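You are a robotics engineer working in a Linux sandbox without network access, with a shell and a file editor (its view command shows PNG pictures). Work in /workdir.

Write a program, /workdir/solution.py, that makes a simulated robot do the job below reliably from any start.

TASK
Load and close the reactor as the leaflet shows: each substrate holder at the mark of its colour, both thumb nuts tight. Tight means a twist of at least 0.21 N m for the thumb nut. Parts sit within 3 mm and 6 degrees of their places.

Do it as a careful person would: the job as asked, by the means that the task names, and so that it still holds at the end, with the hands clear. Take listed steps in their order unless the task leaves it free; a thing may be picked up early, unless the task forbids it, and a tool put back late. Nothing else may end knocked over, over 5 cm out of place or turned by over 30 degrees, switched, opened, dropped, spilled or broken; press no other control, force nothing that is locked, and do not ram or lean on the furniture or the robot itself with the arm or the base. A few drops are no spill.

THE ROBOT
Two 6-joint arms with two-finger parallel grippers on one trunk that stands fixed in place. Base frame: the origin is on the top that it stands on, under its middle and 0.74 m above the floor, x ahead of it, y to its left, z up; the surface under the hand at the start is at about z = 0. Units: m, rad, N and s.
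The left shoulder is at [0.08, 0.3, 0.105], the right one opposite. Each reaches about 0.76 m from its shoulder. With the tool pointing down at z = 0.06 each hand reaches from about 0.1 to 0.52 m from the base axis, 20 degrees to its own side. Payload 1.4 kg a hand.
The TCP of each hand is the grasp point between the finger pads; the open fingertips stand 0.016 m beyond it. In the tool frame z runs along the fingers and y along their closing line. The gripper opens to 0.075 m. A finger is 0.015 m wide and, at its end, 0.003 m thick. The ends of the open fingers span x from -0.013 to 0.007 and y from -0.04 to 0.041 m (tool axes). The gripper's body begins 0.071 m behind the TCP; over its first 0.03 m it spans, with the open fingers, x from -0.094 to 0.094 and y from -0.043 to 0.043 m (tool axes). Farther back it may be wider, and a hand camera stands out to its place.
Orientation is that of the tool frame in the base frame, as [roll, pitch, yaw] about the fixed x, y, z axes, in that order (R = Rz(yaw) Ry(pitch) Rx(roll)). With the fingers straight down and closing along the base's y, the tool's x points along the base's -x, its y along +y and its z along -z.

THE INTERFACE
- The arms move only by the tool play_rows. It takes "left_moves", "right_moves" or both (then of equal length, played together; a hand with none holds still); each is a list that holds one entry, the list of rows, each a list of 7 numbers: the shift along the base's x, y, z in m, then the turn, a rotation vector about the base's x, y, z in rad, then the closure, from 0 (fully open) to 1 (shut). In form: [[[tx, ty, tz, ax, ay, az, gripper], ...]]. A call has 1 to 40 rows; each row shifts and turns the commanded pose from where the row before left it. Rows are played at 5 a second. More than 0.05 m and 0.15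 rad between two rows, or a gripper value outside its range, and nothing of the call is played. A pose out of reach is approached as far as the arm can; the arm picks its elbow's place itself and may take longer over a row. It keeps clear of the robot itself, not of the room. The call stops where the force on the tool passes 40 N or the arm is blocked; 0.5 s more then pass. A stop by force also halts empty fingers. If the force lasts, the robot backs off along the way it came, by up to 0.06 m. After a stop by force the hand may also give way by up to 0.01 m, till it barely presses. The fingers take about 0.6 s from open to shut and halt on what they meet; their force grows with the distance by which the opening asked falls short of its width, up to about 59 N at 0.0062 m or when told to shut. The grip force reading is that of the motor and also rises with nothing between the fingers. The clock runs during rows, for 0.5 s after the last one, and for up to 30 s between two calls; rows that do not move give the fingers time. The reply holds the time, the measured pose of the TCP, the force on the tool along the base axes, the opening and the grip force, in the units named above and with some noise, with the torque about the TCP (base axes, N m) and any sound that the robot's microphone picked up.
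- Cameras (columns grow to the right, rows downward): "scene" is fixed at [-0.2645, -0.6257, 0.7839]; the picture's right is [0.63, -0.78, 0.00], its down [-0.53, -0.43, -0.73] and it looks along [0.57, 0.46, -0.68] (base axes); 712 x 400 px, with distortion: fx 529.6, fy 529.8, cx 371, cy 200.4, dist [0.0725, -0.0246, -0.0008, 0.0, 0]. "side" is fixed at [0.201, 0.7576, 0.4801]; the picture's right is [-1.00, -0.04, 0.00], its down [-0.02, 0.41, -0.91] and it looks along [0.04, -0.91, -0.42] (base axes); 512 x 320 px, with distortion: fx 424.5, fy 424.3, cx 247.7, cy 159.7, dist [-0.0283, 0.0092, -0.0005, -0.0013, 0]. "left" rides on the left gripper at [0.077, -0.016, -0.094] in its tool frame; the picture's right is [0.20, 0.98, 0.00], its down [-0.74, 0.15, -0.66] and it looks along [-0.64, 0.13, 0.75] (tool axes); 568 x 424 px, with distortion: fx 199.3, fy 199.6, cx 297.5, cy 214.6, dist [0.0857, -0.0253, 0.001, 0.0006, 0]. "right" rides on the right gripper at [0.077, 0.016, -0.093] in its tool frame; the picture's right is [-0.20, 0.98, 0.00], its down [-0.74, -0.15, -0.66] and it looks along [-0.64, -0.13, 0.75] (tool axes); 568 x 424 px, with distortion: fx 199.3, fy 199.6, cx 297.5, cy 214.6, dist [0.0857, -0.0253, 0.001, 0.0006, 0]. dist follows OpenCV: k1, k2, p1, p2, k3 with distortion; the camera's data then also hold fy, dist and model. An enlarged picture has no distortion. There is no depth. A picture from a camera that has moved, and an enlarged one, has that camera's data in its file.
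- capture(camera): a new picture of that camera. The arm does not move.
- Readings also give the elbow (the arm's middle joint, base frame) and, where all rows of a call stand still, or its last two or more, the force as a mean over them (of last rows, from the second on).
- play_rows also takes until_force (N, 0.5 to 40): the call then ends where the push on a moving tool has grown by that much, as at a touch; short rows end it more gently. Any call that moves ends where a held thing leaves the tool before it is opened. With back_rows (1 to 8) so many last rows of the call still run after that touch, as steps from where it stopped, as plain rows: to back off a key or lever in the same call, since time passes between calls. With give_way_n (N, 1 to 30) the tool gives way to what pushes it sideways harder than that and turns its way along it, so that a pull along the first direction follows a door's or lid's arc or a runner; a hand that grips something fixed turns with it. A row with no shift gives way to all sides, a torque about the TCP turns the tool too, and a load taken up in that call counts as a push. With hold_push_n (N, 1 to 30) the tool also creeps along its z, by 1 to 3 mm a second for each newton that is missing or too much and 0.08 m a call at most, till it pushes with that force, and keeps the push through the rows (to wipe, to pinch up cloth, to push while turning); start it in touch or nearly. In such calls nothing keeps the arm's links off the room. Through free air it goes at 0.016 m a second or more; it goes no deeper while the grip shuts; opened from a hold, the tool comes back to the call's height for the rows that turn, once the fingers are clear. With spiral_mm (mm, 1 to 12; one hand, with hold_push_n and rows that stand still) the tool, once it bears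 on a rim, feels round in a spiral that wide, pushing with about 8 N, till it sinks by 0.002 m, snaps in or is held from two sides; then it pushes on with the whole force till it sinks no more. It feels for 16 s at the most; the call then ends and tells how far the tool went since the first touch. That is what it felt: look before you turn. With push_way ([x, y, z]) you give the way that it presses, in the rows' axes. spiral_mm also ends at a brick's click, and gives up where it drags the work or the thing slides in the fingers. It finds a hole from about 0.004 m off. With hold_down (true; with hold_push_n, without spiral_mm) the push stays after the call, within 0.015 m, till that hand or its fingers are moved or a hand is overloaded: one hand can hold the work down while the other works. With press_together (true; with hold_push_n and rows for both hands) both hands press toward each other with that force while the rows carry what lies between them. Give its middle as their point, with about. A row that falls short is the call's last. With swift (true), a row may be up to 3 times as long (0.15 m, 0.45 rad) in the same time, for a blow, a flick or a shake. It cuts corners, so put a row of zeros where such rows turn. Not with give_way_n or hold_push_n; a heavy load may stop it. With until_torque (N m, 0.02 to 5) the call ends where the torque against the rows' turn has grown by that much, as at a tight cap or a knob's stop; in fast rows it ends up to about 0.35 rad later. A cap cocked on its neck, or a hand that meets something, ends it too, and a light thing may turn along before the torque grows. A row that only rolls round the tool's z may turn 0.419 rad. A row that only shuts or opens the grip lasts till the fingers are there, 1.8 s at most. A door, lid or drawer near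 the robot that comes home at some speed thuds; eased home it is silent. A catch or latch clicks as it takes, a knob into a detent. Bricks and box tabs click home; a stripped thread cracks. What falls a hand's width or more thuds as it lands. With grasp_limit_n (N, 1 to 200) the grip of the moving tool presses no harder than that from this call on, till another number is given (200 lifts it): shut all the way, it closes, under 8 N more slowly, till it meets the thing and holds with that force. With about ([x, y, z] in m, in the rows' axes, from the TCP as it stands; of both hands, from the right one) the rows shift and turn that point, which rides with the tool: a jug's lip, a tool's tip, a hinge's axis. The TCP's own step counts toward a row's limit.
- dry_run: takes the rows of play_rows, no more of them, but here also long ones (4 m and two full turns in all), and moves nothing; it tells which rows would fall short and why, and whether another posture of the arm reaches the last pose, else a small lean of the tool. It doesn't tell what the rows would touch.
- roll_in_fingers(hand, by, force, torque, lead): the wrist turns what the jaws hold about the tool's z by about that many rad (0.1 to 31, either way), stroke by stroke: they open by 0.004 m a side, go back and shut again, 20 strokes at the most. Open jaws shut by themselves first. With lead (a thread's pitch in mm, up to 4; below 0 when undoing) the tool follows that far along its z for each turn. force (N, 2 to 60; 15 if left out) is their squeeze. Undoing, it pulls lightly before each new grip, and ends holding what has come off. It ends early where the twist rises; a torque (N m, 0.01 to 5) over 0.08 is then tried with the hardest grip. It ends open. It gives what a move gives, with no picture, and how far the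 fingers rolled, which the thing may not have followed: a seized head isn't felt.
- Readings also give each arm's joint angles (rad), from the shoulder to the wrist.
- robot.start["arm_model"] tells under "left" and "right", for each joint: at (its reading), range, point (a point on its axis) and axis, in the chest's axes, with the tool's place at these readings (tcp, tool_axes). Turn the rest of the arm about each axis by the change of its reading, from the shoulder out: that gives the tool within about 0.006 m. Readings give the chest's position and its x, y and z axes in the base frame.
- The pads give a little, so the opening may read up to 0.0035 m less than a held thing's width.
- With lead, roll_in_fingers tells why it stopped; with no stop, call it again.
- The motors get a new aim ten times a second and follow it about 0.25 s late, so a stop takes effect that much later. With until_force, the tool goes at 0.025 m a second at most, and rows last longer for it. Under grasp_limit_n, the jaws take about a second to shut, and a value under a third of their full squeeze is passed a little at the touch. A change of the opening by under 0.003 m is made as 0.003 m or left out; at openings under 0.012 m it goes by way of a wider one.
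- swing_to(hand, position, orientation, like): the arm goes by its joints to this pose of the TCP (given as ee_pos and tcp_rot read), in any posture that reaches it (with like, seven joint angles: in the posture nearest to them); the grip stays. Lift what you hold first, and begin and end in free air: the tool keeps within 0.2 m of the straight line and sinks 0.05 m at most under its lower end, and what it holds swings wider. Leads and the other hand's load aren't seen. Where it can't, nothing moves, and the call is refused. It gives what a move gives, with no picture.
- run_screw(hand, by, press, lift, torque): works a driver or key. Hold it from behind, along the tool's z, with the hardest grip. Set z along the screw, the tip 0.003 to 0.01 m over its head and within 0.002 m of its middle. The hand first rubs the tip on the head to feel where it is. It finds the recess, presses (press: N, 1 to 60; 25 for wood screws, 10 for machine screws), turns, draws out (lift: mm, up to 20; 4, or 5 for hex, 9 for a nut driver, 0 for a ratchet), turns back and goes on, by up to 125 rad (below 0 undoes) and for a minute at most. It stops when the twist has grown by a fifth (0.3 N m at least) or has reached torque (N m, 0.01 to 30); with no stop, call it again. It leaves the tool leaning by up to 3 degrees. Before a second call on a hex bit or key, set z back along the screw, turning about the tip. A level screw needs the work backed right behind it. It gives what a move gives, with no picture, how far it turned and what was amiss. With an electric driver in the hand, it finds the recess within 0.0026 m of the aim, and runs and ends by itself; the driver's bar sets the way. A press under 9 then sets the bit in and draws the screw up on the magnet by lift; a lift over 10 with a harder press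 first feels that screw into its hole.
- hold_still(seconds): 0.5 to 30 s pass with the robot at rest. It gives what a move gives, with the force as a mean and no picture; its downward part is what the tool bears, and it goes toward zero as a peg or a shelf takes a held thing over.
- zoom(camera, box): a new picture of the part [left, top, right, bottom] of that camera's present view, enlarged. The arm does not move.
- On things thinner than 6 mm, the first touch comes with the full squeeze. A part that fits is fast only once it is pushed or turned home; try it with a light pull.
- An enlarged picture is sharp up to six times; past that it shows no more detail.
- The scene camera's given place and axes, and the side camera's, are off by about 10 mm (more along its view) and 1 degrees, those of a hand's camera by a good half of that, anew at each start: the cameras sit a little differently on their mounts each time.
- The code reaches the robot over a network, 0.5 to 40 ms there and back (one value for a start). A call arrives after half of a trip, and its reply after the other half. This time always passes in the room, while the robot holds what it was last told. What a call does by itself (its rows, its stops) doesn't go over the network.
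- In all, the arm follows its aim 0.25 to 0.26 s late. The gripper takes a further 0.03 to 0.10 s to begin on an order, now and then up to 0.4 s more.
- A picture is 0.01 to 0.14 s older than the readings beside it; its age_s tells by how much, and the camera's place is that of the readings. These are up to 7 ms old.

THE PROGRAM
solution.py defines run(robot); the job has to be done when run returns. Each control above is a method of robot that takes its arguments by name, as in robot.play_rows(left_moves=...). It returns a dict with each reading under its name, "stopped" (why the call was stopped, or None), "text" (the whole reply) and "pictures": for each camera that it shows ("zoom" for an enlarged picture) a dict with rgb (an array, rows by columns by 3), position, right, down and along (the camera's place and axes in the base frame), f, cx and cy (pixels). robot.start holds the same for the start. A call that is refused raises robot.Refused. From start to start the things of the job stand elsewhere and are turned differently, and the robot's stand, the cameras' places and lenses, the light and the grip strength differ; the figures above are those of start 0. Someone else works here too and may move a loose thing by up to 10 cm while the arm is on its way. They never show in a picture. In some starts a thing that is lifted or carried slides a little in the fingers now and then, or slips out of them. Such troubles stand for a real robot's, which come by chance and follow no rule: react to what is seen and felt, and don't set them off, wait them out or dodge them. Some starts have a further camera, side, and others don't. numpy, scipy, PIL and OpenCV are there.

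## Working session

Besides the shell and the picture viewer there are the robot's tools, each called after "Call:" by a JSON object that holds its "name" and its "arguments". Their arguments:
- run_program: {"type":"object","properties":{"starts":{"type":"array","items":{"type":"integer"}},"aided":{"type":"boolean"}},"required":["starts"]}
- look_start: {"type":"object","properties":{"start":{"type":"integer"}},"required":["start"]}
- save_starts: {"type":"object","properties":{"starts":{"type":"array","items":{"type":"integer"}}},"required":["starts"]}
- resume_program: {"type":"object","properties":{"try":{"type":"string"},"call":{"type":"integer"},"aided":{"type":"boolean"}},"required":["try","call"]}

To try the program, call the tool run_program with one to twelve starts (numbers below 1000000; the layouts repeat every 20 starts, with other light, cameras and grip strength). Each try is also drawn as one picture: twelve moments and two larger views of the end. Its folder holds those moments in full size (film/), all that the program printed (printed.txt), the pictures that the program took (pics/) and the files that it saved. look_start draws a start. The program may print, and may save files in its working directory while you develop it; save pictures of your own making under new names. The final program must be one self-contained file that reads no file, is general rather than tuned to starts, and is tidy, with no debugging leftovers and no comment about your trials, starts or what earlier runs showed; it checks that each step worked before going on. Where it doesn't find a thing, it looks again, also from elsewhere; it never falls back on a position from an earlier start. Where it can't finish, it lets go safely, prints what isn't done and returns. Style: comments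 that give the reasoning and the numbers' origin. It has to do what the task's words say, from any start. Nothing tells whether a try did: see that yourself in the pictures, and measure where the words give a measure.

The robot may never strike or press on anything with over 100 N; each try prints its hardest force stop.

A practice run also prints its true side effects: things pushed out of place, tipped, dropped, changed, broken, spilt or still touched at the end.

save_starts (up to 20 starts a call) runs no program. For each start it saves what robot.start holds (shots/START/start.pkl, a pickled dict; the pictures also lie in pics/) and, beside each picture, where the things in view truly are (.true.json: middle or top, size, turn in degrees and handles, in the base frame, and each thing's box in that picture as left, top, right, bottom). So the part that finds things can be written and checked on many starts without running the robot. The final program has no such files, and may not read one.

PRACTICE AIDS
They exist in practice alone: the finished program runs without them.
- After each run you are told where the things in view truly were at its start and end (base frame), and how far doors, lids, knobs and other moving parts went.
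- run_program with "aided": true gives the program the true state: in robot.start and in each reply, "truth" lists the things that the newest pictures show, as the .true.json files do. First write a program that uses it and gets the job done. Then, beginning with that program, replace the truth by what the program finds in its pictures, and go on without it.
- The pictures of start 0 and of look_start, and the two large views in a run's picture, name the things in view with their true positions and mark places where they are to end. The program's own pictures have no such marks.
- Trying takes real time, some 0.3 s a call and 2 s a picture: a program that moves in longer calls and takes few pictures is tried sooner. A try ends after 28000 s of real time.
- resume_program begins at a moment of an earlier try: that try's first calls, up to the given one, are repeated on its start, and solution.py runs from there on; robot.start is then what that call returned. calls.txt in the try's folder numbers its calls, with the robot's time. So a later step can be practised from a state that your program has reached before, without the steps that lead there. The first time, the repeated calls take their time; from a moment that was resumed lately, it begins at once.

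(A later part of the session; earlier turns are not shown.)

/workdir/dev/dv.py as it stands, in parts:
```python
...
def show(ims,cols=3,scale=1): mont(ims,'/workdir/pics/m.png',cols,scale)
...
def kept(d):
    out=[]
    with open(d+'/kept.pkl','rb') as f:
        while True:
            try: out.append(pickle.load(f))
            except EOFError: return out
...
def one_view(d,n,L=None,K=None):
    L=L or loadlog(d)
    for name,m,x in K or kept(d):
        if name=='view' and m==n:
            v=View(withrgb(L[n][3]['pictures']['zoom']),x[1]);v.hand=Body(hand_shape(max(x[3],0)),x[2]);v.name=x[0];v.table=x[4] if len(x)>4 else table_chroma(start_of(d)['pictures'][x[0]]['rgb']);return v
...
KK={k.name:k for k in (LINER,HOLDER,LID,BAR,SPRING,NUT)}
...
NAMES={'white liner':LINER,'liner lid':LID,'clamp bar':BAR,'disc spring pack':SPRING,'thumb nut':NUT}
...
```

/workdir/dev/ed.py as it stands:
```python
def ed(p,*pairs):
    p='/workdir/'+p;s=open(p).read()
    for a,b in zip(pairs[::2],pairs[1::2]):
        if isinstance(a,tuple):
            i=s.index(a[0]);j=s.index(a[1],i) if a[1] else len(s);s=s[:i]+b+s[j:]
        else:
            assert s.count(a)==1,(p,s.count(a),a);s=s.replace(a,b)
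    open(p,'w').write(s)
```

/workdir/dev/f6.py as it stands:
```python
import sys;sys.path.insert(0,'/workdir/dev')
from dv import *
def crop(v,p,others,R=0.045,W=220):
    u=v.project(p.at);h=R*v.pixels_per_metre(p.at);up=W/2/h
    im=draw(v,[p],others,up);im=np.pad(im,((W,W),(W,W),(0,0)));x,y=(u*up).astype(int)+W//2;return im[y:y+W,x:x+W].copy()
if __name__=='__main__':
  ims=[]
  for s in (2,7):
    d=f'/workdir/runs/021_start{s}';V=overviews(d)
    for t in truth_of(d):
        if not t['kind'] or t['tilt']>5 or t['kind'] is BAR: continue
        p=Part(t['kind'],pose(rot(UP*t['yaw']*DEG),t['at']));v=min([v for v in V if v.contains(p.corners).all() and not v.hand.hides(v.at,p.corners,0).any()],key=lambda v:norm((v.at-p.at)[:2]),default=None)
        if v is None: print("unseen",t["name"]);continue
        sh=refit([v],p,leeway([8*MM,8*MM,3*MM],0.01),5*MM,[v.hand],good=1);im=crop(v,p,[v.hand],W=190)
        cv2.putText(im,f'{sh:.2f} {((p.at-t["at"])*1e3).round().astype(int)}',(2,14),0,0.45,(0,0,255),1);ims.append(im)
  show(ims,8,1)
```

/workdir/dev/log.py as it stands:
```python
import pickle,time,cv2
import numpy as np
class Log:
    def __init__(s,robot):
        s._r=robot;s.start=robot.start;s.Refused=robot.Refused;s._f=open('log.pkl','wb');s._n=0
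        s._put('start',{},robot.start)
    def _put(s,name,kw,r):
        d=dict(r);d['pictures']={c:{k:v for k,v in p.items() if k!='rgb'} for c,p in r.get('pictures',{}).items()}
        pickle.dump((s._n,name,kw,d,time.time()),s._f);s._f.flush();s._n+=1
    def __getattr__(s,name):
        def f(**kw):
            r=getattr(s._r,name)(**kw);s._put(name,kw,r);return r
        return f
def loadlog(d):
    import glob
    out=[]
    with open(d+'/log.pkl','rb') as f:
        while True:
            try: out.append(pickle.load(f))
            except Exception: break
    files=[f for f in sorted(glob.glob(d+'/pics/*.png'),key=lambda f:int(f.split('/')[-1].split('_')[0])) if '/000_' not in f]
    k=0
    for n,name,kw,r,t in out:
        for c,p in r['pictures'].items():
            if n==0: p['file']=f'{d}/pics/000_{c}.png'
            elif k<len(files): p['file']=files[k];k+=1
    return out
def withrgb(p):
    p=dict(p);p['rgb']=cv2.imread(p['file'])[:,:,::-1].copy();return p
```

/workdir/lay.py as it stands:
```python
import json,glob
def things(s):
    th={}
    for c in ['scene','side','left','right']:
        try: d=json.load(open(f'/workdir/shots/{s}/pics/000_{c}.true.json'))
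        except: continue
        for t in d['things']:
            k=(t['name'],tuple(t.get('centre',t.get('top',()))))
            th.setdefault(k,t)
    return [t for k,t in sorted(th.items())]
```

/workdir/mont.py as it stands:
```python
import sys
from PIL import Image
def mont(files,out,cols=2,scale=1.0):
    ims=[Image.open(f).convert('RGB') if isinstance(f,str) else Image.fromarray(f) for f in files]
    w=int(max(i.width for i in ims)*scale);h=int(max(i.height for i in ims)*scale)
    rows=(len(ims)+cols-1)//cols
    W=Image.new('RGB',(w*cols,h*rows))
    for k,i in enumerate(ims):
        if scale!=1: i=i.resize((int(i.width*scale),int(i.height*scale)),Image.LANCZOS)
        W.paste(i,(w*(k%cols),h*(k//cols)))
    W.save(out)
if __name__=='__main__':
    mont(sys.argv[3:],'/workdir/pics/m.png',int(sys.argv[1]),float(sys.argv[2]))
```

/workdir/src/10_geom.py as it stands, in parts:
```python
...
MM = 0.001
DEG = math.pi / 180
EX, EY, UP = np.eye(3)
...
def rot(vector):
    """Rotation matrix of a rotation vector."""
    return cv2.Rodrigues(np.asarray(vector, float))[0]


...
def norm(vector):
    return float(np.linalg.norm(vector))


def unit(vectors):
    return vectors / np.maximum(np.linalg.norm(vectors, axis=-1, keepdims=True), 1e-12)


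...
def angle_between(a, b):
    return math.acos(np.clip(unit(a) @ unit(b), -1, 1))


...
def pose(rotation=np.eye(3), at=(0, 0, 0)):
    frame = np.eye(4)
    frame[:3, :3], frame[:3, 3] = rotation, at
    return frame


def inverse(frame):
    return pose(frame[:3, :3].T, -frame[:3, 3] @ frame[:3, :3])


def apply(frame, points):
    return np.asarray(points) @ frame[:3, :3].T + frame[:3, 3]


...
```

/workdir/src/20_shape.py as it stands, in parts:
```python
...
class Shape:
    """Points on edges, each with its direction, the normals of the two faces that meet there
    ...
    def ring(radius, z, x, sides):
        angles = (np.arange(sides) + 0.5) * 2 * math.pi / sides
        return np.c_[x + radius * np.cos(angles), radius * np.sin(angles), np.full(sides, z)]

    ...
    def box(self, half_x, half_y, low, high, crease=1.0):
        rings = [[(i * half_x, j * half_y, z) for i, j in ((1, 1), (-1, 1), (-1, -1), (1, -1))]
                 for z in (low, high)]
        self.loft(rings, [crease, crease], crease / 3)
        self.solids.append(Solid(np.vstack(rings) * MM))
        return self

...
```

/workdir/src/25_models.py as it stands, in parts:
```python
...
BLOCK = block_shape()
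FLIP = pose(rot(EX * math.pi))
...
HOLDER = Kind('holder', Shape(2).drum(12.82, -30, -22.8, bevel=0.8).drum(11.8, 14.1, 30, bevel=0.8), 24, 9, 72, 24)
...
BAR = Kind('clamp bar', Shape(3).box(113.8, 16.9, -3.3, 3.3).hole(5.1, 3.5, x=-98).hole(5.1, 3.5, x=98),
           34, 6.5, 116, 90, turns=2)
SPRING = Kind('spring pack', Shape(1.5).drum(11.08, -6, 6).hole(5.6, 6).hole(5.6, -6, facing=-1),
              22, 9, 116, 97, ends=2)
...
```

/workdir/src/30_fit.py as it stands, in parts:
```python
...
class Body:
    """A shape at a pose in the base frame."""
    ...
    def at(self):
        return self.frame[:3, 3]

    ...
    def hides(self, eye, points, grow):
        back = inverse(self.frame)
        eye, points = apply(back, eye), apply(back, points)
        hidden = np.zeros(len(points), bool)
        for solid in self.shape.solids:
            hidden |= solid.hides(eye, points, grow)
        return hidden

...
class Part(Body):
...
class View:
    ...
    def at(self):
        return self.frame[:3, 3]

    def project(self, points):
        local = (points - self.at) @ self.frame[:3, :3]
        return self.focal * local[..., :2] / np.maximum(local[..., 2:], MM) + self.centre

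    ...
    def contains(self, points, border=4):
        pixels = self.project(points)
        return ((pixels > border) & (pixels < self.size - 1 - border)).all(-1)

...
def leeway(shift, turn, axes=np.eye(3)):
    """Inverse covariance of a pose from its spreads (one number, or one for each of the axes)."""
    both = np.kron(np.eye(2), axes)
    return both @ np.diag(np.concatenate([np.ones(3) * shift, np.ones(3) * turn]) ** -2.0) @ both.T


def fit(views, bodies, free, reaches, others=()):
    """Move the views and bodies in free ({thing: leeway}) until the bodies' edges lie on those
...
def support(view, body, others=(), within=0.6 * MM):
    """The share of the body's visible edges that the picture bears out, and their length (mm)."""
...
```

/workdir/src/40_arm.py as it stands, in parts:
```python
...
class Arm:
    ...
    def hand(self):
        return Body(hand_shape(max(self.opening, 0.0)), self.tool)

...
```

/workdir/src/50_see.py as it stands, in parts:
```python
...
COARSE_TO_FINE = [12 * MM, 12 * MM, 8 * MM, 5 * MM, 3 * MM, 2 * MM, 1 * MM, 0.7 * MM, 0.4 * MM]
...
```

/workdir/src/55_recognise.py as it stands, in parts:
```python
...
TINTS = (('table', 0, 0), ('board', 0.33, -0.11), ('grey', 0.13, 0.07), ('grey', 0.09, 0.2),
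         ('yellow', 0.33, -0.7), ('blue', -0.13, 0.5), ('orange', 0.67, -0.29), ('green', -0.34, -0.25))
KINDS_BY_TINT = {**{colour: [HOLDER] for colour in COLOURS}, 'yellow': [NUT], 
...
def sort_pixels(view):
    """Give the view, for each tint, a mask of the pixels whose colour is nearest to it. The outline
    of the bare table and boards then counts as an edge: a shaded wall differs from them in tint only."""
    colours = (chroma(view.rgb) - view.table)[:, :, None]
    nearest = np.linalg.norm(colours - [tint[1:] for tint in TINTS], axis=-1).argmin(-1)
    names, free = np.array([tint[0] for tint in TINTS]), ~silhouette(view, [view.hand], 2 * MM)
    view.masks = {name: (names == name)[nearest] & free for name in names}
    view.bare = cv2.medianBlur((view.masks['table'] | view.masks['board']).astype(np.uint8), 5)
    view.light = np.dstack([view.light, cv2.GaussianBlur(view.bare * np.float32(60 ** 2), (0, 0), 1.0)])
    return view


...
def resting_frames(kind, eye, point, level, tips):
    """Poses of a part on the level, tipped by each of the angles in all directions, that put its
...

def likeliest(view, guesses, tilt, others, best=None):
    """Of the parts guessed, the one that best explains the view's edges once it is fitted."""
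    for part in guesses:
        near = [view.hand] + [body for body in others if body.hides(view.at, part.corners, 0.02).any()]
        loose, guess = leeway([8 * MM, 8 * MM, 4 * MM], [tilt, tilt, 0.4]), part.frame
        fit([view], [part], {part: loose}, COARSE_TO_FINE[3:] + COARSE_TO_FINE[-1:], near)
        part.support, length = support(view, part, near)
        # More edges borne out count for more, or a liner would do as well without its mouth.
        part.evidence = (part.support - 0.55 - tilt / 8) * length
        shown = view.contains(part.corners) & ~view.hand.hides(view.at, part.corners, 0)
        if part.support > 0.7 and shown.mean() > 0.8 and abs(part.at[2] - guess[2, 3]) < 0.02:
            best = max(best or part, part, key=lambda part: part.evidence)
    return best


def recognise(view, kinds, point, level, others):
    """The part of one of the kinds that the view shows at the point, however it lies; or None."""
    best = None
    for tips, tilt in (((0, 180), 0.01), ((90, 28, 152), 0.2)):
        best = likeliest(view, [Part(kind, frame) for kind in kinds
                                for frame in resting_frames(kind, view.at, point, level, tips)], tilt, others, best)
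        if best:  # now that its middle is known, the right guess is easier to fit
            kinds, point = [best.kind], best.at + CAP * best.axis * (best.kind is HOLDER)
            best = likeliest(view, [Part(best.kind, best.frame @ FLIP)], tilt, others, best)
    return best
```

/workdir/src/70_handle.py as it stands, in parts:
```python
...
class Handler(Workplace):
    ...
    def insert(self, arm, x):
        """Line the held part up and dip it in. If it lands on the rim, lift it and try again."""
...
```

Call:
{"name": "run_program", "arguments": {"starts": [21,27,30,31,33,36,38], "aided": true}}

```text
start 21: the program ran to its end; ended at 241 s after 166 calls; force stops 0; side effects: none; picture: runs/028_start21/film.png
truly, at the start (base frame, m): reactor block middle [0.323, -0.102, 0.058], turned 71.0 degrees; white liner middle [0.367, 0.278, 0.034], turned 39.0 degrees; blue substrate holder middle [0.224, 0.197, 0.038], turned -35.0 degrees; liner lid middle [0.285, 0.256, 0.021], turned 108.0 degrees; white liner middle [0.38, 0.186, 0.034], turned -94.0 degrees; orange substrate holder middle [0.23, 0.097, 0.038], turned -90.0 degrees; liner lid middle [0.305, 0.17, 0.021], turned -90.0 degrees; white liner middle [0.458, 0.127, 0.018], turned 95.0 degrees; green substrate holder middle [0.23, 0.243, 0.038], turned -90.0 degrees; liner lid middle [0.305, 0.097, 0.021], turned -90.0 degrees; clamp bar middle [0.345, -0.385, 0.024], turned -90.0 degrees; disc spring pack middle [0.255, -0.295, 0.014], turned -90.0 degrees; disc spring pack middle [0.405, -0.306, 0.006], turned -21.0 degrees; thumb nut middle [0.198, -0.37, 0.013], turned -31.0 degrees; thumb nut middle [0.286, -0.479, 0.017], turned -145.0 degrees; reactor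 leaflet middle [0.562, -0.307, 0.133], turned -84.0 degrees
truly, at the end (base frame, m): reactor block middle [0.323, -0.102, 0.058], turned 71.0 degrees; white liner middle [0.367, 0.278, 0.034], turned 39.0 degrees; blue substrate holder middle [0.224, 0.197, 0.038], turned -35.0 degrees; liner lid middle [0.285, 0.256, 0.021], turned 108.0 degrees; white liner middle [0.38, 0.186, 0.034], turned -94.0 degrees; orange substrate holder middle [0.23, 0.097, 0.038], turned -90.0 degrees; liner lid middle [0.305, 0.17, 0.021], turned -90.0 degrees; white liner middle [0.458, 0.127, 0.018], turned 95.0 degrees; green substrate holder middle [0.23, 0.243, 0.038], turned -90.0 degrees; liner lid middle [0.305, 0.097, 0.021], turned -90.0 degrees; clamp bar middle [0.345, -0.385, 0.024], turned -90.0 degrees; disc spring pack middle [0.255, -0.295, 0.014], turned -90.0 degrees; disc spring pack middle [0.405, -0.306, 0.006], turned -21.0 degrees; thumb nut middle [0.198, -0.37, 0.013], turned -31.0 degrees; thumb nut middle [0.286, -0.479, 0.017], turned -145.0 degrees; clamp board middle [0.295, -0.385, 0.01], turned -90.0 degrees

start 27: the program ran to its end; ended at 224 s after 157 calls; force stops 0; side effects: none; picture: runs/028_start27/film.png
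truly, at the start (base frame, m): reactor block middle [0.324, 0.018, 0.058], turned -168.0 degrees; white liner middle [0.435, 0.353, 0.034], turned 141.0 degrees; blue substrate holder middle [0.281, 0.298, 0.038], turned 84.0 degrees; liner lid middle [0.355, 0.343, 0.021], turned -90.0 degrees; white liner middle [0.461, 0.272, 0.034], turned -143.0 degrees; orange substrate holder middle [0.257, 0.244, 0.038], turned -151.0 degrees; liner lid middle [0.38, 0.272, 0.021], turned -24.0 degrees; white liner middle [0.43, 0.197, 0.034], turned -90.0 degrees; green substrate holder middle [0.323, 0.414, 0.012], turned 179.0 degrees; liner lid middle [0.355, 0.197, 0.021], turned -90.0 degrees; clamp bar middle [0.395, -0.285, 0.024], turned -90.0 degrees; disc spring pack middle [0.24, -0.186, 0.011], turned -85.0 degrees; disc spring pack middle [0.246, -0.248, 0.01], turned -77.0 degrees; thumb nut middle [0.245, -0.357, 0.01], turned 166.0 degrees; thumb nut middle [0.305, -0.375, 0.017], turned -90.0 degrees; liner board middle [0.355, 0.27, 0.004], turned -90.0 degrees
truly, at the end (base frame, m): reactor block middle [0.324, 0.018, 0.058], turned -168.0 degrees; white liner middle [0.435, 0.353, 0.034], turned 141.0 degrees; blue substrate holder middle [0.281, 0.298, 0.038], turned 84.0 degrees; liner lid middle [0.355, 0.343, 0.021], turned -90.0 degrees; white liner middle [0.461, 0.272, 0.034], turned -143.0 degrees; orange substrate holder middle [0.257, 0.244, 0.038], turned -151.0 degrees; liner lid middle [0.38, 0.272, 0.021], turned -24.0 degrees; white liner middle [0.43, 0.197, 0.034], turned -90.0 degrees; green substrate holder middle [0.323, 0.414, 0.012], turned 179.0 degrees; liner lid middle [0.355, 0.197, 0.021], turned -90.0 degrees; clamp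 bar middle [0.395, -0.285, 0.024], turned -90.0 degrees; disc spring pack middle [0.24, -0.186, 0.011], turned -85.0 degrees; disc spring pack middle [0.246, -0.248, 0.01], turned -77.0 degrees; thumb nut middle [0.245, -0.357, 0.01], turned 166.0 degrees; thumb nut middle [0.305, -0.375, 0.017], turned -90.0 degrees; clamp board middle [0.345, -0.285, 0.01], turned -90.0 degrees

start 30: the program ran to its end; ended at 287 s after 212 calls; force stops 0; side effects: none; picture: runs/028_start30/film.png
truly, at the start (base frame, m): reactor block middle [0.354, -0.241, 0.058], turned -2.0 degrees; white liner middle [0.465, 0.271, 0.018], turned 178.0 degrees; blue substrate holder middle [0.407, 0.161, 0.038], turned 112.0 degrees; liner lid middle [0.264, 0.12, 0.021], turned 98.0 degrees; white liner middle [0.503, 0.096, 0.018], turned 82.0 degrees; orange substrate holder middle [0.28, 0.047, 0.038], turned -90.0 degrees; liner lid middle [0.355, 0.12, 0.021], turned -90.0 degrees; white liner middle [0.43, 0.047, 0.034], turned -90.0 degrees; green substrate holder middle [0.262, 0.206, 0.038], turned -133.0 degrees; liner lid middle [0.368, 0.046, 0.021], turned -116.0 degrees; clamp bar middle [0.4, -0.443, 0.024], turned -88.0 degrees; disc spring pack middle [0.242, -0.335, 0.006], turned 68.0 degrees; disc spring pack middle [0.447, -0.422, 0.011], turned -139.0 degrees; thumb nut middle [0.349, -0.463, 0.017], turned -49.0 degrees; thumb nut middle [0.266, -0.522, 0.017], turned 71.0 degrees; blue t-shirt middle [0.287, 0.423, 0.044], its own corners (two of the hem, then the upper outer ends) [[0.193, 0.414, 0.003], [0.297, 0.441, 0.002], [0.206, 0.294, 0.012], [0.218, 0.482, 0.001]], the middle of its top edge [0.397, 0.39, 0.005], 12%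 lying open
truly, at the end (base frame, m): reactor block middle [0.354, -0.241, 0.058], turned -2.0 degrees; white liner middle [0.465, 0.271, 0.018], turned 178.0 degrees; blue substrate holder middle [0.407, 0.161, 0.038], turned 112.0 degrees; liner lid middle [0.264, 0.12, 0.021], turned 98.0 degrees; white liner middle [0.503, 0.096, 0.018], turned 82.0 degrees; orange substrate holder middle [0.28, 0.047, 0.038], turned -90.0 degrees; liner lid middle [0.355, 0.12, 0.021], turned -90.0 degrees; white liner middle [0.43, 0.047, 0.034], turned -90.0 degrees; green substrate holder middle [0.262, 0.206, 0.038], turned -133.0 degrees; liner lid middle [0.368, 0.046, 0.021], turned -116.0 degrees; clamp bar middle [0.4, -0.443, 0.024], turned -88.0 degrees; disc spring pack middle [0.242, -0.335, 0.006], turned 68.0 degrees; disc spring pack middle [0.447, -0.422, 0.011], turned -139.0 degrees; thumb nut middle [0.349, -0.463, 0.017], turned -49.0 degrees; thumb nut middle [0.266, -0.522, 0.017], turned 71.0 degrees; blue t-shirt middle [0.287, 0.423, 0.044], its own corners (two of the hem, then the upper outer ends) [[0.193, 0.414, 0.003], [0.297, 0.441, 0.002], [0.206, 0.294, 0.012], [0.218, 0.482, 0.001]], the middle of its top edge [0.397, 0.39, 0.005], 12% lying open

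start 31: the program ran to its end; ended at 218 s after 145 calls; force stops 0; side effects: none; picture: runs/028_start31/film.png
truly, at the start (base frame, m): reactor block middle [0.272, -0.108, 0.058], turned 15.0 degrees; white liner middle [0.388, 0.257, 0.034], turned -88.0 degrees; blue substrate holder middle [0.241, 0.178, 0.038], turned -88.0 degrees; liner lid middle [0.313, 0.28, 0.021], turned -154.0 degrees; white liner middle [0.391, 0.184, 0.034], turned -88.0 degrees; orange substrate holder middle [0.222, 0.121, 0.038], turned -66.0 degrees; liner lid middle [0.33, 0.182, 0.021], turned -31.0 degrees; white liner middle [0.393, 0.111, 0.034], turned -88.0 degrees; green substrate holder middle [0.251, 0.275, 0.038], turned -38.0 degrees; liner lid middle [0.318, 0.108, 0.021], turned -88.0 degrees; clamp bar middle [0.345, -0.385, 0.024], turned -90.0 degrees; disc spring pack middle [0.265, -0.286, 0.014], turned -87.0 degrees; disc spring pack middle [0.19, -0.346, 0.011], turned -83.0 degrees; thumb nut middle [0.255, -0.41, 0.017], turned -90.0 degrees; thumb nut middle [0.402, -0.385, 0.009], turned 79.0 degrees; reactor leaflet middle [0.554, -0.362, 0.133], turned -91.0 degrees
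truly, at the end (base frame, m): reactor block middle [0.272, -0.108, 0.058], turned 15.0 degrees; white liner middle [0.388, 0.257, 0.034], turned -88.0 degrees; blue substrate holder middle [0.241, 0.178, 0.038], turned -88.0 degrees; liner lid middle [0.313, 0.28, 0.021], turned -154.0 degrees; white liner middle [0.391, 0.184, 0.034], turned -88.0 degrees; orange substrate holder middle [0.222, 0.121, 0.038], turned -66.0 degrees; liner lid middle [0.33, 0.182, 0.021], turned -31.0 degrees; white liner middle [0.393, 0.111, 0.034], turned -88.0 degrees; green substrate holder middle [0.251, 0.275, 0.038], turned -38.0 degrees; liner lid middle [0.318, 0.108, 0.021], turned -88.0 degrees; clamp bar middle [0.345, -0.385, 0.024], turned -90.0 degrees; disc spring pack middle [0.265, -0.286, 0.014], turned -87.0 degrees; disc spring pack middle [0.19, -0.346, 0.011], turned -83.0 degrees; thumb nut middle [0.255, -0.41, 0.017], turned -90.0 degrees; thumb nut middle [0.402, -0.385, 0.009], turned 79.0 degrees; blue t-shirt middle [0.237, 0.473, 0.044], its own corners (two of the hem, then the upper outer ends) [[0.143, 0.464, 0.003], [0.247, 0.491, 0.002], [0.156, 0.344, 0.012], [0.168, 0.532, 0.001]], the middle of its top edge [0.347, 0.44, 0.005], 12% lying open

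start 33: the program ran to its end; ended at 205 s after 143 calls; force stops 0; side effects: none; picture: runs/028_start33/film.png
truly, at the start (base frame, m): reactor block middle [0.295, -0.017, 0.058], turned -36.0 degrees; white liner middle [0.38, 0.293, 0.034], turned -90.0 degrees; blue substrate holder middle [0.292, 0.275, 0.038], turned -66.0 degrees; liner lid middle [0.286, 0.339, 0.018], turned 175.0 degrees; white liner middle [0.38, 0.22, 0.034], turned -90.0 degrees; orange substrate holder middle [0.23, 0.227, 0.038], turned 25.0 degrees; liner lid middle [0.305, 0.22, 0.021], turned -90.0 degrees; white liner middle [0.38, 0.147, 0.034], turned -90.0 degrees; green substrate holder middle [0.223, 0.317, 0.038], turned 24.0 degrees; liner lid middle [0.305, 0.147, 0.021], turned -90.0 degrees; clamp bar middle [0.345, -0.335, 0.024], turned -90.0 degrees; disc spring pack middle [0.223, -0.217, 0.014], turned -77.0 degrees; disc spring pack middle [0.232, -0.273, 0.014], turned 99.0 degrees; thumb nut middle [0.395, -0.366, 0.01], turned -51.0 degrees; thumb nut middle [0.282, -0.392, 0.017], turned 74.0 degrees; reactor leaflet middle [0.551, -0.292, 0.133], turned -93.0 degrees
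truly, at the end (base frame, m): reactor block middle [0.295, -0.017, 0.058], turned -36.0 degrees; white liner middle [0.38, 0.293, 0.034], turned -90.0 degrees; blue substrate holder middle [0.292, 0.275, 0.038], turned -66.0 degrees; liner lid middle [0.286, 0.339, 0.018], turned 175.0 degrees; white liner middle [0.38, 0.22, 0.034], turned -90.0 degrees; orange substrate holder middle [0.23, 0.227, 0.038], turned 25.0 degrees; liner lid middle [0.305, 0.22, 0.021], turned -90.0 degrees; white liner middle [0.38, 0.147, 0.034], turned -90.0 degrees; green substrate holder middle [0.223, 0.317, 0.038], turned 24.0 degrees; liner lid middle [0.305, 0.147, 0.021], turned -90.0 degrees; clamp bar middle [0.345, -0.335, 0.024], turned -90.0 degrees; disc spring pack middle [0.223, -0.217, 0.014], turned -77.0 degrees; disc spring pack middle [0.232, -0.273, 0.014], turned 99.0 degrees; thumb nut middle [0.395, -0.366, 0.01], turned -51.0 degrees; thumb nut middle [0.282, -0.392, 0.017], turned 74.0 degrees; clamp board middle [0.295, -0.335, 0.01], turned -90.0 degrees

start 36: the program ran to its end; ended at 230 s after 144 calls; force stops 0; side effects: none; picture: runs/028_start36/film.png
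truly, at the start (base frame, m): reactor block middle [0.341, -0.052, 0.058], turned -7.0 degrees; white liner middle [0.284, 0.27, 0.034], turned -15.0 degrees; blue substrate holder middle [0.28, 0.22, 0.038], turned -90.0 degrees; liner lid middle [0.355, 0.293, 0.021], turned -90.0 degrees; white liner middle [0.43, 0.22, 0.034], turned -90.0 degrees; orange substrate holder middle [0.28, 0.147, 0.038], turned -90.0 degrees; liner lid middle [0.348, 0.154, 0.021], turned 143.0 degrees; white liner middle [0.505, 0.341, 0.018], turned -87.0 degrees; green substrate holder middle [0.315, 0.367, 0.012], turned 174.0 degrees; liner lid middle [0.423, 0.156, 0.021], turned -114.0 degrees; clamp bar middle [0.398, -0.303, 0.024], turned -84.0 degrees; disc spring pack middle [0.26, -0.215, 0.014], turned -105.0 degrees; disc spring pack middle [0.348, -0.333, 0.014], turned -66.0 degrees; thumb nut middle [0.262, -0.3, 0.017], turned 118.0 degrees; thumb nut middle [0.273, -0.41, 0.017], turned 9.0 degrees; clamp board middle [0.348, -0.308, 0.01], turned -84.0 degrees
truly, at the end (base frame, m): reactor block middle [0.341, -0.052, 0.058], turned -7.0 degrees; white liner middle [0.284, 0.27, 0.034], turned -15.0 degrees; blue substrate holder middle [0.28, 0.22, 0.038], turned -90.0 degrees; liner lid middle [0.355, 0.293, 0.021], turned -90.0 degrees; white liner middle [0.43, 0.22, 0.034], turned -90.0 degrees; orange substrate holder middle [0.28, 0.147, 0.038], turned -90.0 degrees; liner lid middle [0.348, 0.154, 0.021], turned 143.0 degrees; white liner middle [0.505, 0.341, 0.018], turned -87.0 degrees; green substrate holder middle [0.315, 0.367, 0.012], turned 174.0 degrees; liner lid middle [0.423, 0.156, 0.021], turned -114.0 degrees; clamp bar middle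 [0.398, -0.303, 0.024], turned -84.0 degrees; disc spring pack middle [0.26, -0.215, 0.014], turned -105.0 degrees; disc spring pack middle [0.348, -0.333, 0.014], turned -66.0 degrees; thumb nut middle [0.262, -0.3, 0.017], turned 118.0 degrees; thumb nut middle [0.273, -0.41, 0.017], turned 9.0 degrees; clamp board middle [0.348, -0.308, 0.01], turned -84.0 degrees

start 38: the program ran to its end; ended at 273 s after 174 calls; force stops 0; side effects: none; picture: runs/028_start38/film.png
truly, at the start (base frame, m): reactor block middle [0.36, -0.057, 0.058], turned -122.0 degrees; white liner middle [0.506, 0.279, 0.018], turned 88.0 degrees; blue substrate holder middle [0.28, 0.22, 0.038], turned -90.0 degrees; liner lid middle [0.252, 0.336, 0.017], turned -168.0 degrees; white liner middle [0.43, 0.22, 0.034], turned -90.0 degrees; orange substrate holder middle [0.285, 0.177, 0.038], turned -179.0 degrees; liner lid middle [0.365, 0.217, 0.021], turned -173.0 degrees; white liner middle [0.461, 0.148, 0.034], turned 15.0 degrees; green substrate holder middle [0.257, 0.264, 0.038], turned 12.0 degrees; liner lid middle [0.355, 0.147, 0.021], turned -90.0 degrees; clamp bar middle [0.395, -0.335, 0.024], turned -90.0 degrees; disc spring pack middle [0.341, -0.436, 0.014], turned -116.0 degrees; disc spring pack middle [0.242, -0.27, 0.006], turned 25.0 degrees; thumb nut middle [0.279, -0.357, 0.017], turned -173.0 degrees; thumb nut middle [0.271, -0.429, 0.017], turned -156.0 degrees; liner board middle [0.355, 0.22, 0.004], turned -90.0 degrees
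truly, at the end (base frame, m): reactor block middle [0.36, -0.057, 0.058], turned -122.0 degrees; white liner middle [0.506, 0.279, 0.018], turned 88.0 degrees; blue substrate holder middle [0.28, 0.22, 0.038], turned -90.0 degrees; liner lid middle [0.252, 0.336, 0.017], turned -168.0 degrees; white liner middle [0.43, 0.22, 0.034], turned -90.0 degrees; orange substrate holder middle [0.285, 0.177, 0.038], turned -179.0 degrees; liner lid middle [0.365, 0.217, 0.021], turned -173.0 degrees; white liner middle [0.461, 0.148, 0.034], turned 15.0 degrees; green substrate holder middle [0.257, 0.264, 0.038], turned 12.0 degrees; liner lid middle [0.355, 0.147, 0.021], turned -90.0 degrees; clamp bar middle [0.395, -0.335, 0.024], turned -90.0 degrees; disc spring pack middle [0.341, -0.436, 0.014], turned -116.0 degrees; disc spring pack middle [0.242, -0.27, 0.006], turned 25.0 degrees; thumb nut middle [0.279, -0.357, 0.017], turned -173.0 degrees; thumb nut middle [0.271, -0.429, 0.017], turned -156.0 degrees; clamp board middle [0.345, -0.335, 0.01], turned -90.0 degrees
```

```bash
cd /workdir
cat >> dev/dv.py <<'E'
def truth2(d,block):
    T=things(int(d.split('start')[-1])%20);tb=[t for t in T if t['name']=='reactor block'][0];tf=pose(rot(UP*tb['yaw']*DEG),np.array(tb['centre'])*[1,1,0])
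    if (tf[:3,0]@block[:3,0])<0: tf=tf@pose(rot(UP*math.pi))
    G=block@inverse(tf)
    return [dict(t,at=apply(G,t['centre']),kind=NAMES.get(t['name'],HOLDER if 'holder' in t['name'] else None)) for t in T if t['name'] in NAMES or 'holder' in t['name']]
def compare(P,T,tol=6):
    P=list(P);o=[];E=[];S=[];Z=[]
    for t in T:
        p=min(P,key=lambda p:norm(p.at-t['at'])) if P else None
        if not p or norm(p.at-t['at'])>0.015 or p.kind is not t['kind']: o.append(('MISS',t['name'],t['at'].round(2).tolist(),t['tilt']));continue
        P.remove(p);tilt=angle_between(p.axis,UP)/DEG;E.append(norm(p.at-t['at'])*1e3);S.append(p.support);Z.append((p.at-t['at'])[2]*1e3)
        if p.kind is SPRING: tilt=min(tilt,180-tilt)
        if abs(tilt-t['tilt'])>tol: o.append(('TILT',p.name,round(tilt),t['tilt']))
    return (f'err {np.median(E):.1f} {max(E):.1f} z {min(Z):.1f} {max(Z):.1f} sup {min(S):.2f} {np.median(S):.2f} '+str(o+[('EXTRA',p.name,p.at.round(2).tolist(),round(p.support,2)) for p in P])).replace("'",'')
def mkpart(k,f,c=None,s=0):
    p=Part(KK[k],f,c);p.support=s;return p
E
cat > dev/g1.py <<'E'
import sys;sys.path.insert(0,'/workdir/dev')
from dv import *
for d in sorted(glob.glob(f'runs/{sys.argv[1]}_*')):
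    K=kept(d);T=truth2(d,[x for n,_,x in K if n=='calib'][0][2])
    for n,_,x in K:
        if n=='stock': print(d[-2:],compare([mkpart(*p) for p in x],T))
E
python dev/g1.py 028
```

```text
21 err 3.5 9.8 z -7.2 -0.5 sup 0.74 0.94 [(TILT, lid, 6, 0), (TILT, thumb nut, 35, 0), (MISS, white liner, [0.36, 0.28, 0.03], 0), (EXTRA, thumb nut, [0.36, 0.28, 0.01], 0.86)]
21 err 4.1 8.2 z -0.5 1.1 sup 0.74 0.94 [(MISS, white liner, [0.36, 0.28, 0.03], 0)]
27 err 3.4 6.2 z -4.6 3.4 sup 0.76 0.93 [(MISS, orange substrate holder, [0.25, 0.25, 0.04], 0)]
27 err 1.9 4.2 z -0.5 0.5 sup 0.76 0.93 [(MISS, orange substrate holder, [0.25, 0.25, 0.04], 0)]
30 err 4.0 6.7 z -6.0 1.0 sup 0.75 0.95 [(EXTRA, thumb nut, [0.52, -0.18, 0.02], 0.76), (EXTRA, thumb nut, [0.52, -0.21, 0.02], 0.85)]
30 err 1.5 5.7 z -0.5 0.6 sup 0.75 0.95 []
31 err 3.8 5.9 z -5.6 1.9 sup 0.74 0.95 [(TILT, lid, 11, 0), (TILT, thumb nut, 38, 0)]
31 err 2.3 4.4 z -0.5 0.9 sup 0.74 0.95 []
33 err 4.4 8.5 z -4.6 1.5 sup 0.74 0.97 [(MISS, orange substrate holder, [0.24, 0.23, 0.04], 0)]
33 err 2.3 6.7 z -0.5 0.2 sup 0.74 0.97 [(MISS, orange substrate holder, [0.24, 0.23, 0.04], 0)]
36 err 3.6 5.4 z -4.9 0.3 sup 0.71 0.95 []
36 err 3.6 6.6 z -0.5 0.9 sup 0.71 0.95 []
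38 err 4.4 7.0 z -2.9 2.3 sup 0.71 0.93 [(MISS, white liner, [0.5, 0.27, 0.02], 90), (EXTRA, liner, [0.5, 0.27, 0.03], 0.7)]
38 err 3.4 5.8 z -0.4 1.0 sup 0.71 0.93 [(MISS, white liner, [0.5, 0.27, 0.02], 90)]
```

```bash
cd /workdir && grep -h inspected runs/028_*/dbg.txt | awk '{k=$4; if ($5=="holder") k="holder"; s[k]=s[k] " " substr($(NF-2),1,4) "/" sprintf("%.0f",$NF)} END{for(k in s) print k, s[k]}'; cat > dev/g2.py <<'E'
import sys;sys.path.insert(0,'/workdir/dev')
from dv import *
ims=[]
for s,at in ((21,(.36,.28,.03)),(27,(.25,.25,.04)),(33,(.24,.23,.04)),(38,(.5,.27,.02))):
    d=f'runs/028_start{s}';K=kept(d);L=loadlog(d);at=np.array(at);c=0
    for nm,n,x in K:
        if nm=='spot' and norm((x[2]-at)[:2])<0.035:
            v=one_view(d,n,L,K);im=cv2.resize(v.rgb,(284,212));cv2.putText(im,f'{s} {n} {x[0]}',(2,14),0,0.45,(0,0,255),1);ims.append(im);c+=1
    if s in(27,33):
      for nm,n,x in K:
        if nm=='overview' and norm((x-at)[:2])<0.2: v=one_view(d,n,L,K);im=v.rgb.copy();cv2.circle(im,v.project(at).astype(int).tolist(),40,(255,0,0));ims.append(cv2.resize(im,(284,212)))
show(ims,5,1)
E
python dev/g2.py && echo ok
```

```text
liner  0.99/1 0.97/-2 1/-1 0.99/-0 0.99/0 1/-1 0.98/-0 0.94/-0 0.97/-0 0.98/0 0.99/0 0.98/1 1/1 0.99/1 0.99/0 0.98/2 0.88/-1 0.99/1 0.98/1
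lid  0.96/1 0.97/1 0.98/2 0.97/-1 0.98/-1 1/2 0.97/0 0.98/-0 1/-0 0.98/-1 0.97/-1 0.98/1 0.95/1 0.98/1 1/3 0.98/-1 0.98/-0 1/1 0.98/1 0.96/0 0.95/3
thumb  0.99/-1 0.97/-0 0.97/-0 0.99/-1 0.98/-3 1/0 0.99/0 0.98/-0 1/0 0.95/-3 1/-1 0.98/-2 0.99/-4 0.99/3 1/2
holder  0.91/1 0.90/-0 0.89/1 0.90/-0 0.82/1 0.93/-1 0.86/0 0.90/-1 0.91/0 0.95/-1 0.90/-0 0.90/1 0.91/1 0.86/0 0.90/0 0.75/1 0.86/-1 0.86/0 0.85/-1
spring  0.95/-2 0.96/-1 0.88/-0 0.89/-2 0.93/-0 0.99/0 0.95/0 0.81/0 0.97/-2 0.99/-3 0.94/-3 0.81/-3 1/-1 0.96/1 0.98/1
clamp  0.94/-2 0.94/-2 0.88/-0 0.97/-1 0.93/-1 0.93/-1 0.90/0
ok
```

View /workdir/pics/m.png

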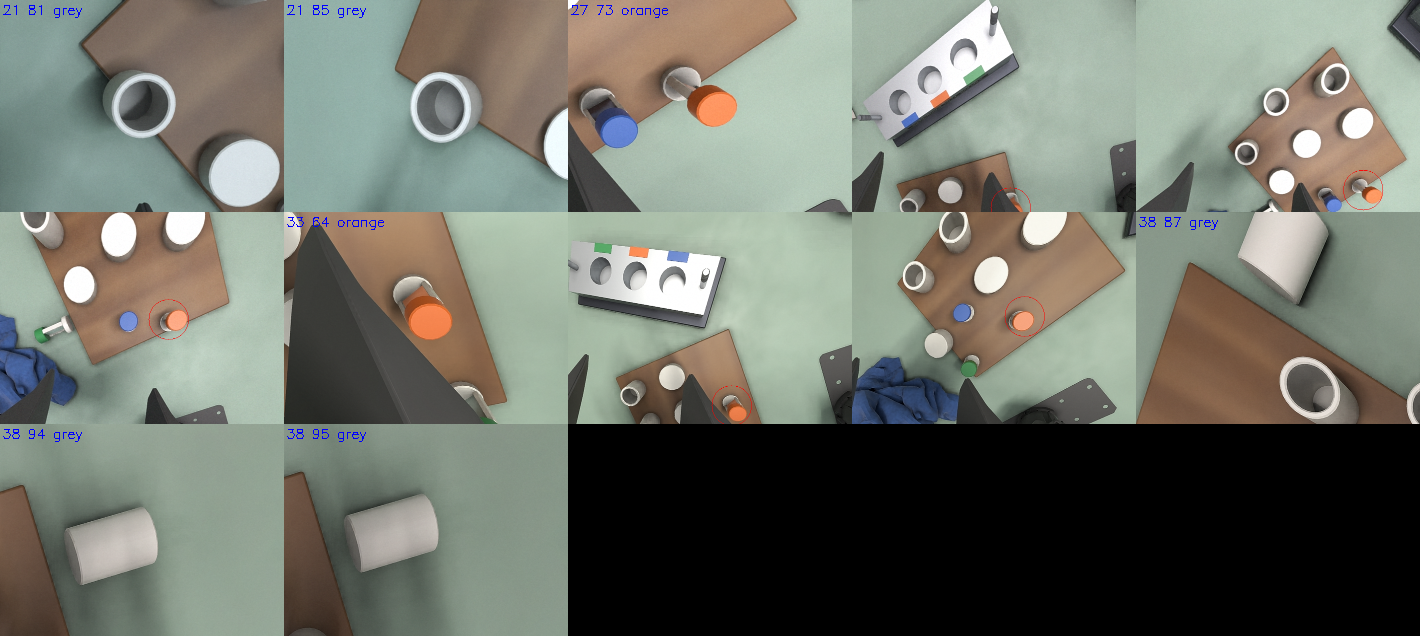

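```bash
cd /workdir && python - <<'E'
import sys;sys.path.insert(0,'/workdir/dev')
from ed import ed
s=open('src/55_recognise.py').read()
s=s[:s.index('def likeliest')]+'''def likeliest(view, guesses, tilt, others, best=None):
    """Of the parts guessed, the one that best explains the view's edges once it is fitted."""
    loose = leeway([8 * MM, 8 * MM, 4 * MM], [tilt, tilt, 0.4])
    corners = np.vstack([part.corners[::7] for part in guesses])
    others = [view.hand] + [body for body in others if body.hides(view.at, corners, 0.01).any()]
    for part in guesses:
        height = part.at[2]
        fit([view], [part], {part: loose}, COARSE_TO_FINE[3:7], others)
        if support(view, part, others, 1.2 * MM)[0] > 0.55:
            fit([view], [part], {part: loose}, COARSE_TO_FINE[5:], others)
            part.support, length = support(view, part, others)
            # More edges borne out count for more, or a liner would do as well without its mouth.
            part.evidence = (part.support - 0.6 - tilt / 8) * length
            shown = view.contains(part.corners) & ~view.hand.hides(view.at, part.corners, 0)
            if part.support > 0.7 and shown.mean() > 0.8 and abs(part.at[2] - height) < 0.015:
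                best = max(best or part, part, key=lambda part: part.evidence)
    return best


def recognise(view, kinds, point, level, others):
    """The part of one of the kinds that the view shows near the point, however it lies; or None."""
    def guesses(points, tips):
        return [Part(kind, frame) for kind in kinds for point in points
                for frame in resting_frames(kind, view.at, point, level, tips)]

    best = likeliest(view, guesses(np.vstack([point, point + Shape.ring(6 * MM, 0, 0, 5)]), (0, 180)), 0.01, others)
    if not best or best.support < 0.95:
        best = likeliest(view, guesses([point], (90, 28, 152)), 0.2, others, best)
    if best:
        best = likeliest(view, [Part(best.kind, best.frame @ FLIP)], 0.05, others, best)
    return best


'''
open('src/55_recognise.py','w').write(s)
ed('src/55_recognise.py',"('yellow', 0.33, -0.7), ('blue', -0.13, 0.5), ('orange', 0.67, -0.29), ('green', -0.34, -0.25))","('yellow', 0.33, -0.7), ('yellow', 0.14, -0.3), ('blue', -0.13, 0.5), ('green', -0.34, -0.25),\n         ('orange', 0.67, -0.29))",
"    names, free = np","    nearest[(view.rgb[..., 0] > 235) & (colours[..., 0, 0] > 0.35)] = -1  # orange, its red cut off by glare\n    names, free = np")
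E
cat > dev/g3.py <<'E'
import sys;sys.path.insert(0,'/workdir/dev')
from dv import *
import multiprocessing
def one(d):
    cv2.setNumThreads(1)
    K=kept(d);L=loadlog(d);B=[x for n,_,x in K if n=='calib'][0][2];T=truth2(d,B);o=[];good=0;t0=time.time();S=[];N=0
    for nm,n,x in K:
        if nm!='spot' or x[1]==[BAR.name]: continue
        v=sort_pixels(one_view(d,n,L,K));p=recognise(v,[KK[k] for k in x[1]],x[2],x[3],[Body(BLOCK,B)]);N+=1
        t=min(T,key=lambda t:norm(np.cross(unit(x[2]-v.at),t['at']-v.at)));off=norm(np.cross(unit(x[2]-v.at),t['at']-v.at))
        real=off<0.02 and t['kind'].name in x[1]
        if p:
            tilt=angle_between(p.axis,UP)/DEG
            if p.kind is SPRING: tilt=min(tilt,180-tilt)
            if real and p.kind is t['kind'] and norm(p.at-t['at'])<0.012:
                good+=1;S.append(p.support)
                if abs(tilt-t['tilt'])>8: o.append((n,'TILT',p.name,round(tilt),t['tilt'],round(p.support,2)))
            else: o.append((n,'FALSE',p.name,round(p.support,2),t['name'] if real else ''))
        elif real: o.append((n,'MISS',t['name'],t['tilt'],round(off*1e3)))
    return f'{d[-2:]} {(time.time()-t0)/N:.1f}s x{N} good {good} {np.sort(S)[:3]} {o}'.replace("'",'')
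print('\n'.join(multiprocessing.Pool(2).map(one,sorted(glob.glob(f'runs/{sys.argv[1]}_*')),1)))
E
OMP_NUM_THREADS=1 OPENBLAS_NUM_THREADS=1 python dev/g3.py 028
```

```text
21 0.5s x40 good 13 [0.83 0.9  0.92] [(68, FALSE, holder, 0.97, orange substrate holder), (72, MISS, white liner, 90, 9), (85, MISS, white liner, 0, 18)]
27 0.6s x35 good 12 [0.81 0.85 0.88] [(69, MISS, white liner, 0, 13), (82, FALSE, holder, 0.77, ), (109, MISS, disc spring pack, 90, 3), (113, MISS, disc spring pack, 90, 5), (116, MISS, disc spring pack, 90, 5)]
30 0.5s x56 good 13 [0.76 0.91 0.92] [(69, MISS, blue substrate holder, 0, 5), (153, FALSE, thumb nut, 0.76, ), (155, FALSE, thumb nut, 0.83, )]
31 0.4s x30 good 17 [0.76 0.82 0.9 ] []
33 0.5s x27 good 13 [0.92 0.94 0.95] [(74, FALSE, liner, 0.84, liner lid), (76, MISS, liner lid, 17, 13)]
36 0.5s x25 good 13 [0.87 0.91 0.91] [(65, MISS, white liner, 0, 13), (73, FALSE, holder, 0.71, ), (106, FALSE, spring pack, 0.72, )]
38 0.5s x29 good 14 [0.86 0.92 0.93] [(87, MISS, white liner, 90, 4), (125, TILT, thumb nut, 11, 0, 1.0)]
```

```bash
cd /workdir && cat > dev/g4.py <<'E'
import sys;sys.path.insert(0,'/workdir/dev')
from dv import *
from f6 import crop
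ims=[]
for a in sys.argv[2:]:
    s,n=map(int,a.split(':'));d=f'runs/{sys.argv[1]}_start{s}';K=kept(d);L=loadlog(d);x=[x for nm,m,x in K if nm=='spot' and m==n][0]
    v=sort_pixels(one_view(d,n,L,K));p=recognise(v,[KK[k] for k in x[1]],x[2],x[3],[])
    if p: print(a,p.at*1e3,p.axis)
    ims.append(crop(v,p or Body(Shape(9).box(.1,.1,0,.1),pose(at=x[2])),[v.hand],0.035,240))
show(ims,5,1)
E
python dev/g4.py 028 21:68 27:109 27:113 27:116 27:82 30:69 33:74 36:73 36:106 30:155 && echo ok
```

```text
21:68 [230.24  98.78  25.97] [ 0. -0.  1.]
27:82 [310.63 417.52  12.39] [ 0.08  1.   -0.03]
33:74 [315.42 233.4   37.71] [-0.39 -0.12 -0.91]
36:73 [302.92 372.85  10.21] [0.12 0.99 0.07]
36:106 [ 520.88 -538.17    8.28] [0.97 0.1  0.21]
30:155 [ 521.54 -206.53   18.38] [ 0.97 -0.03  0.26]
ok
```

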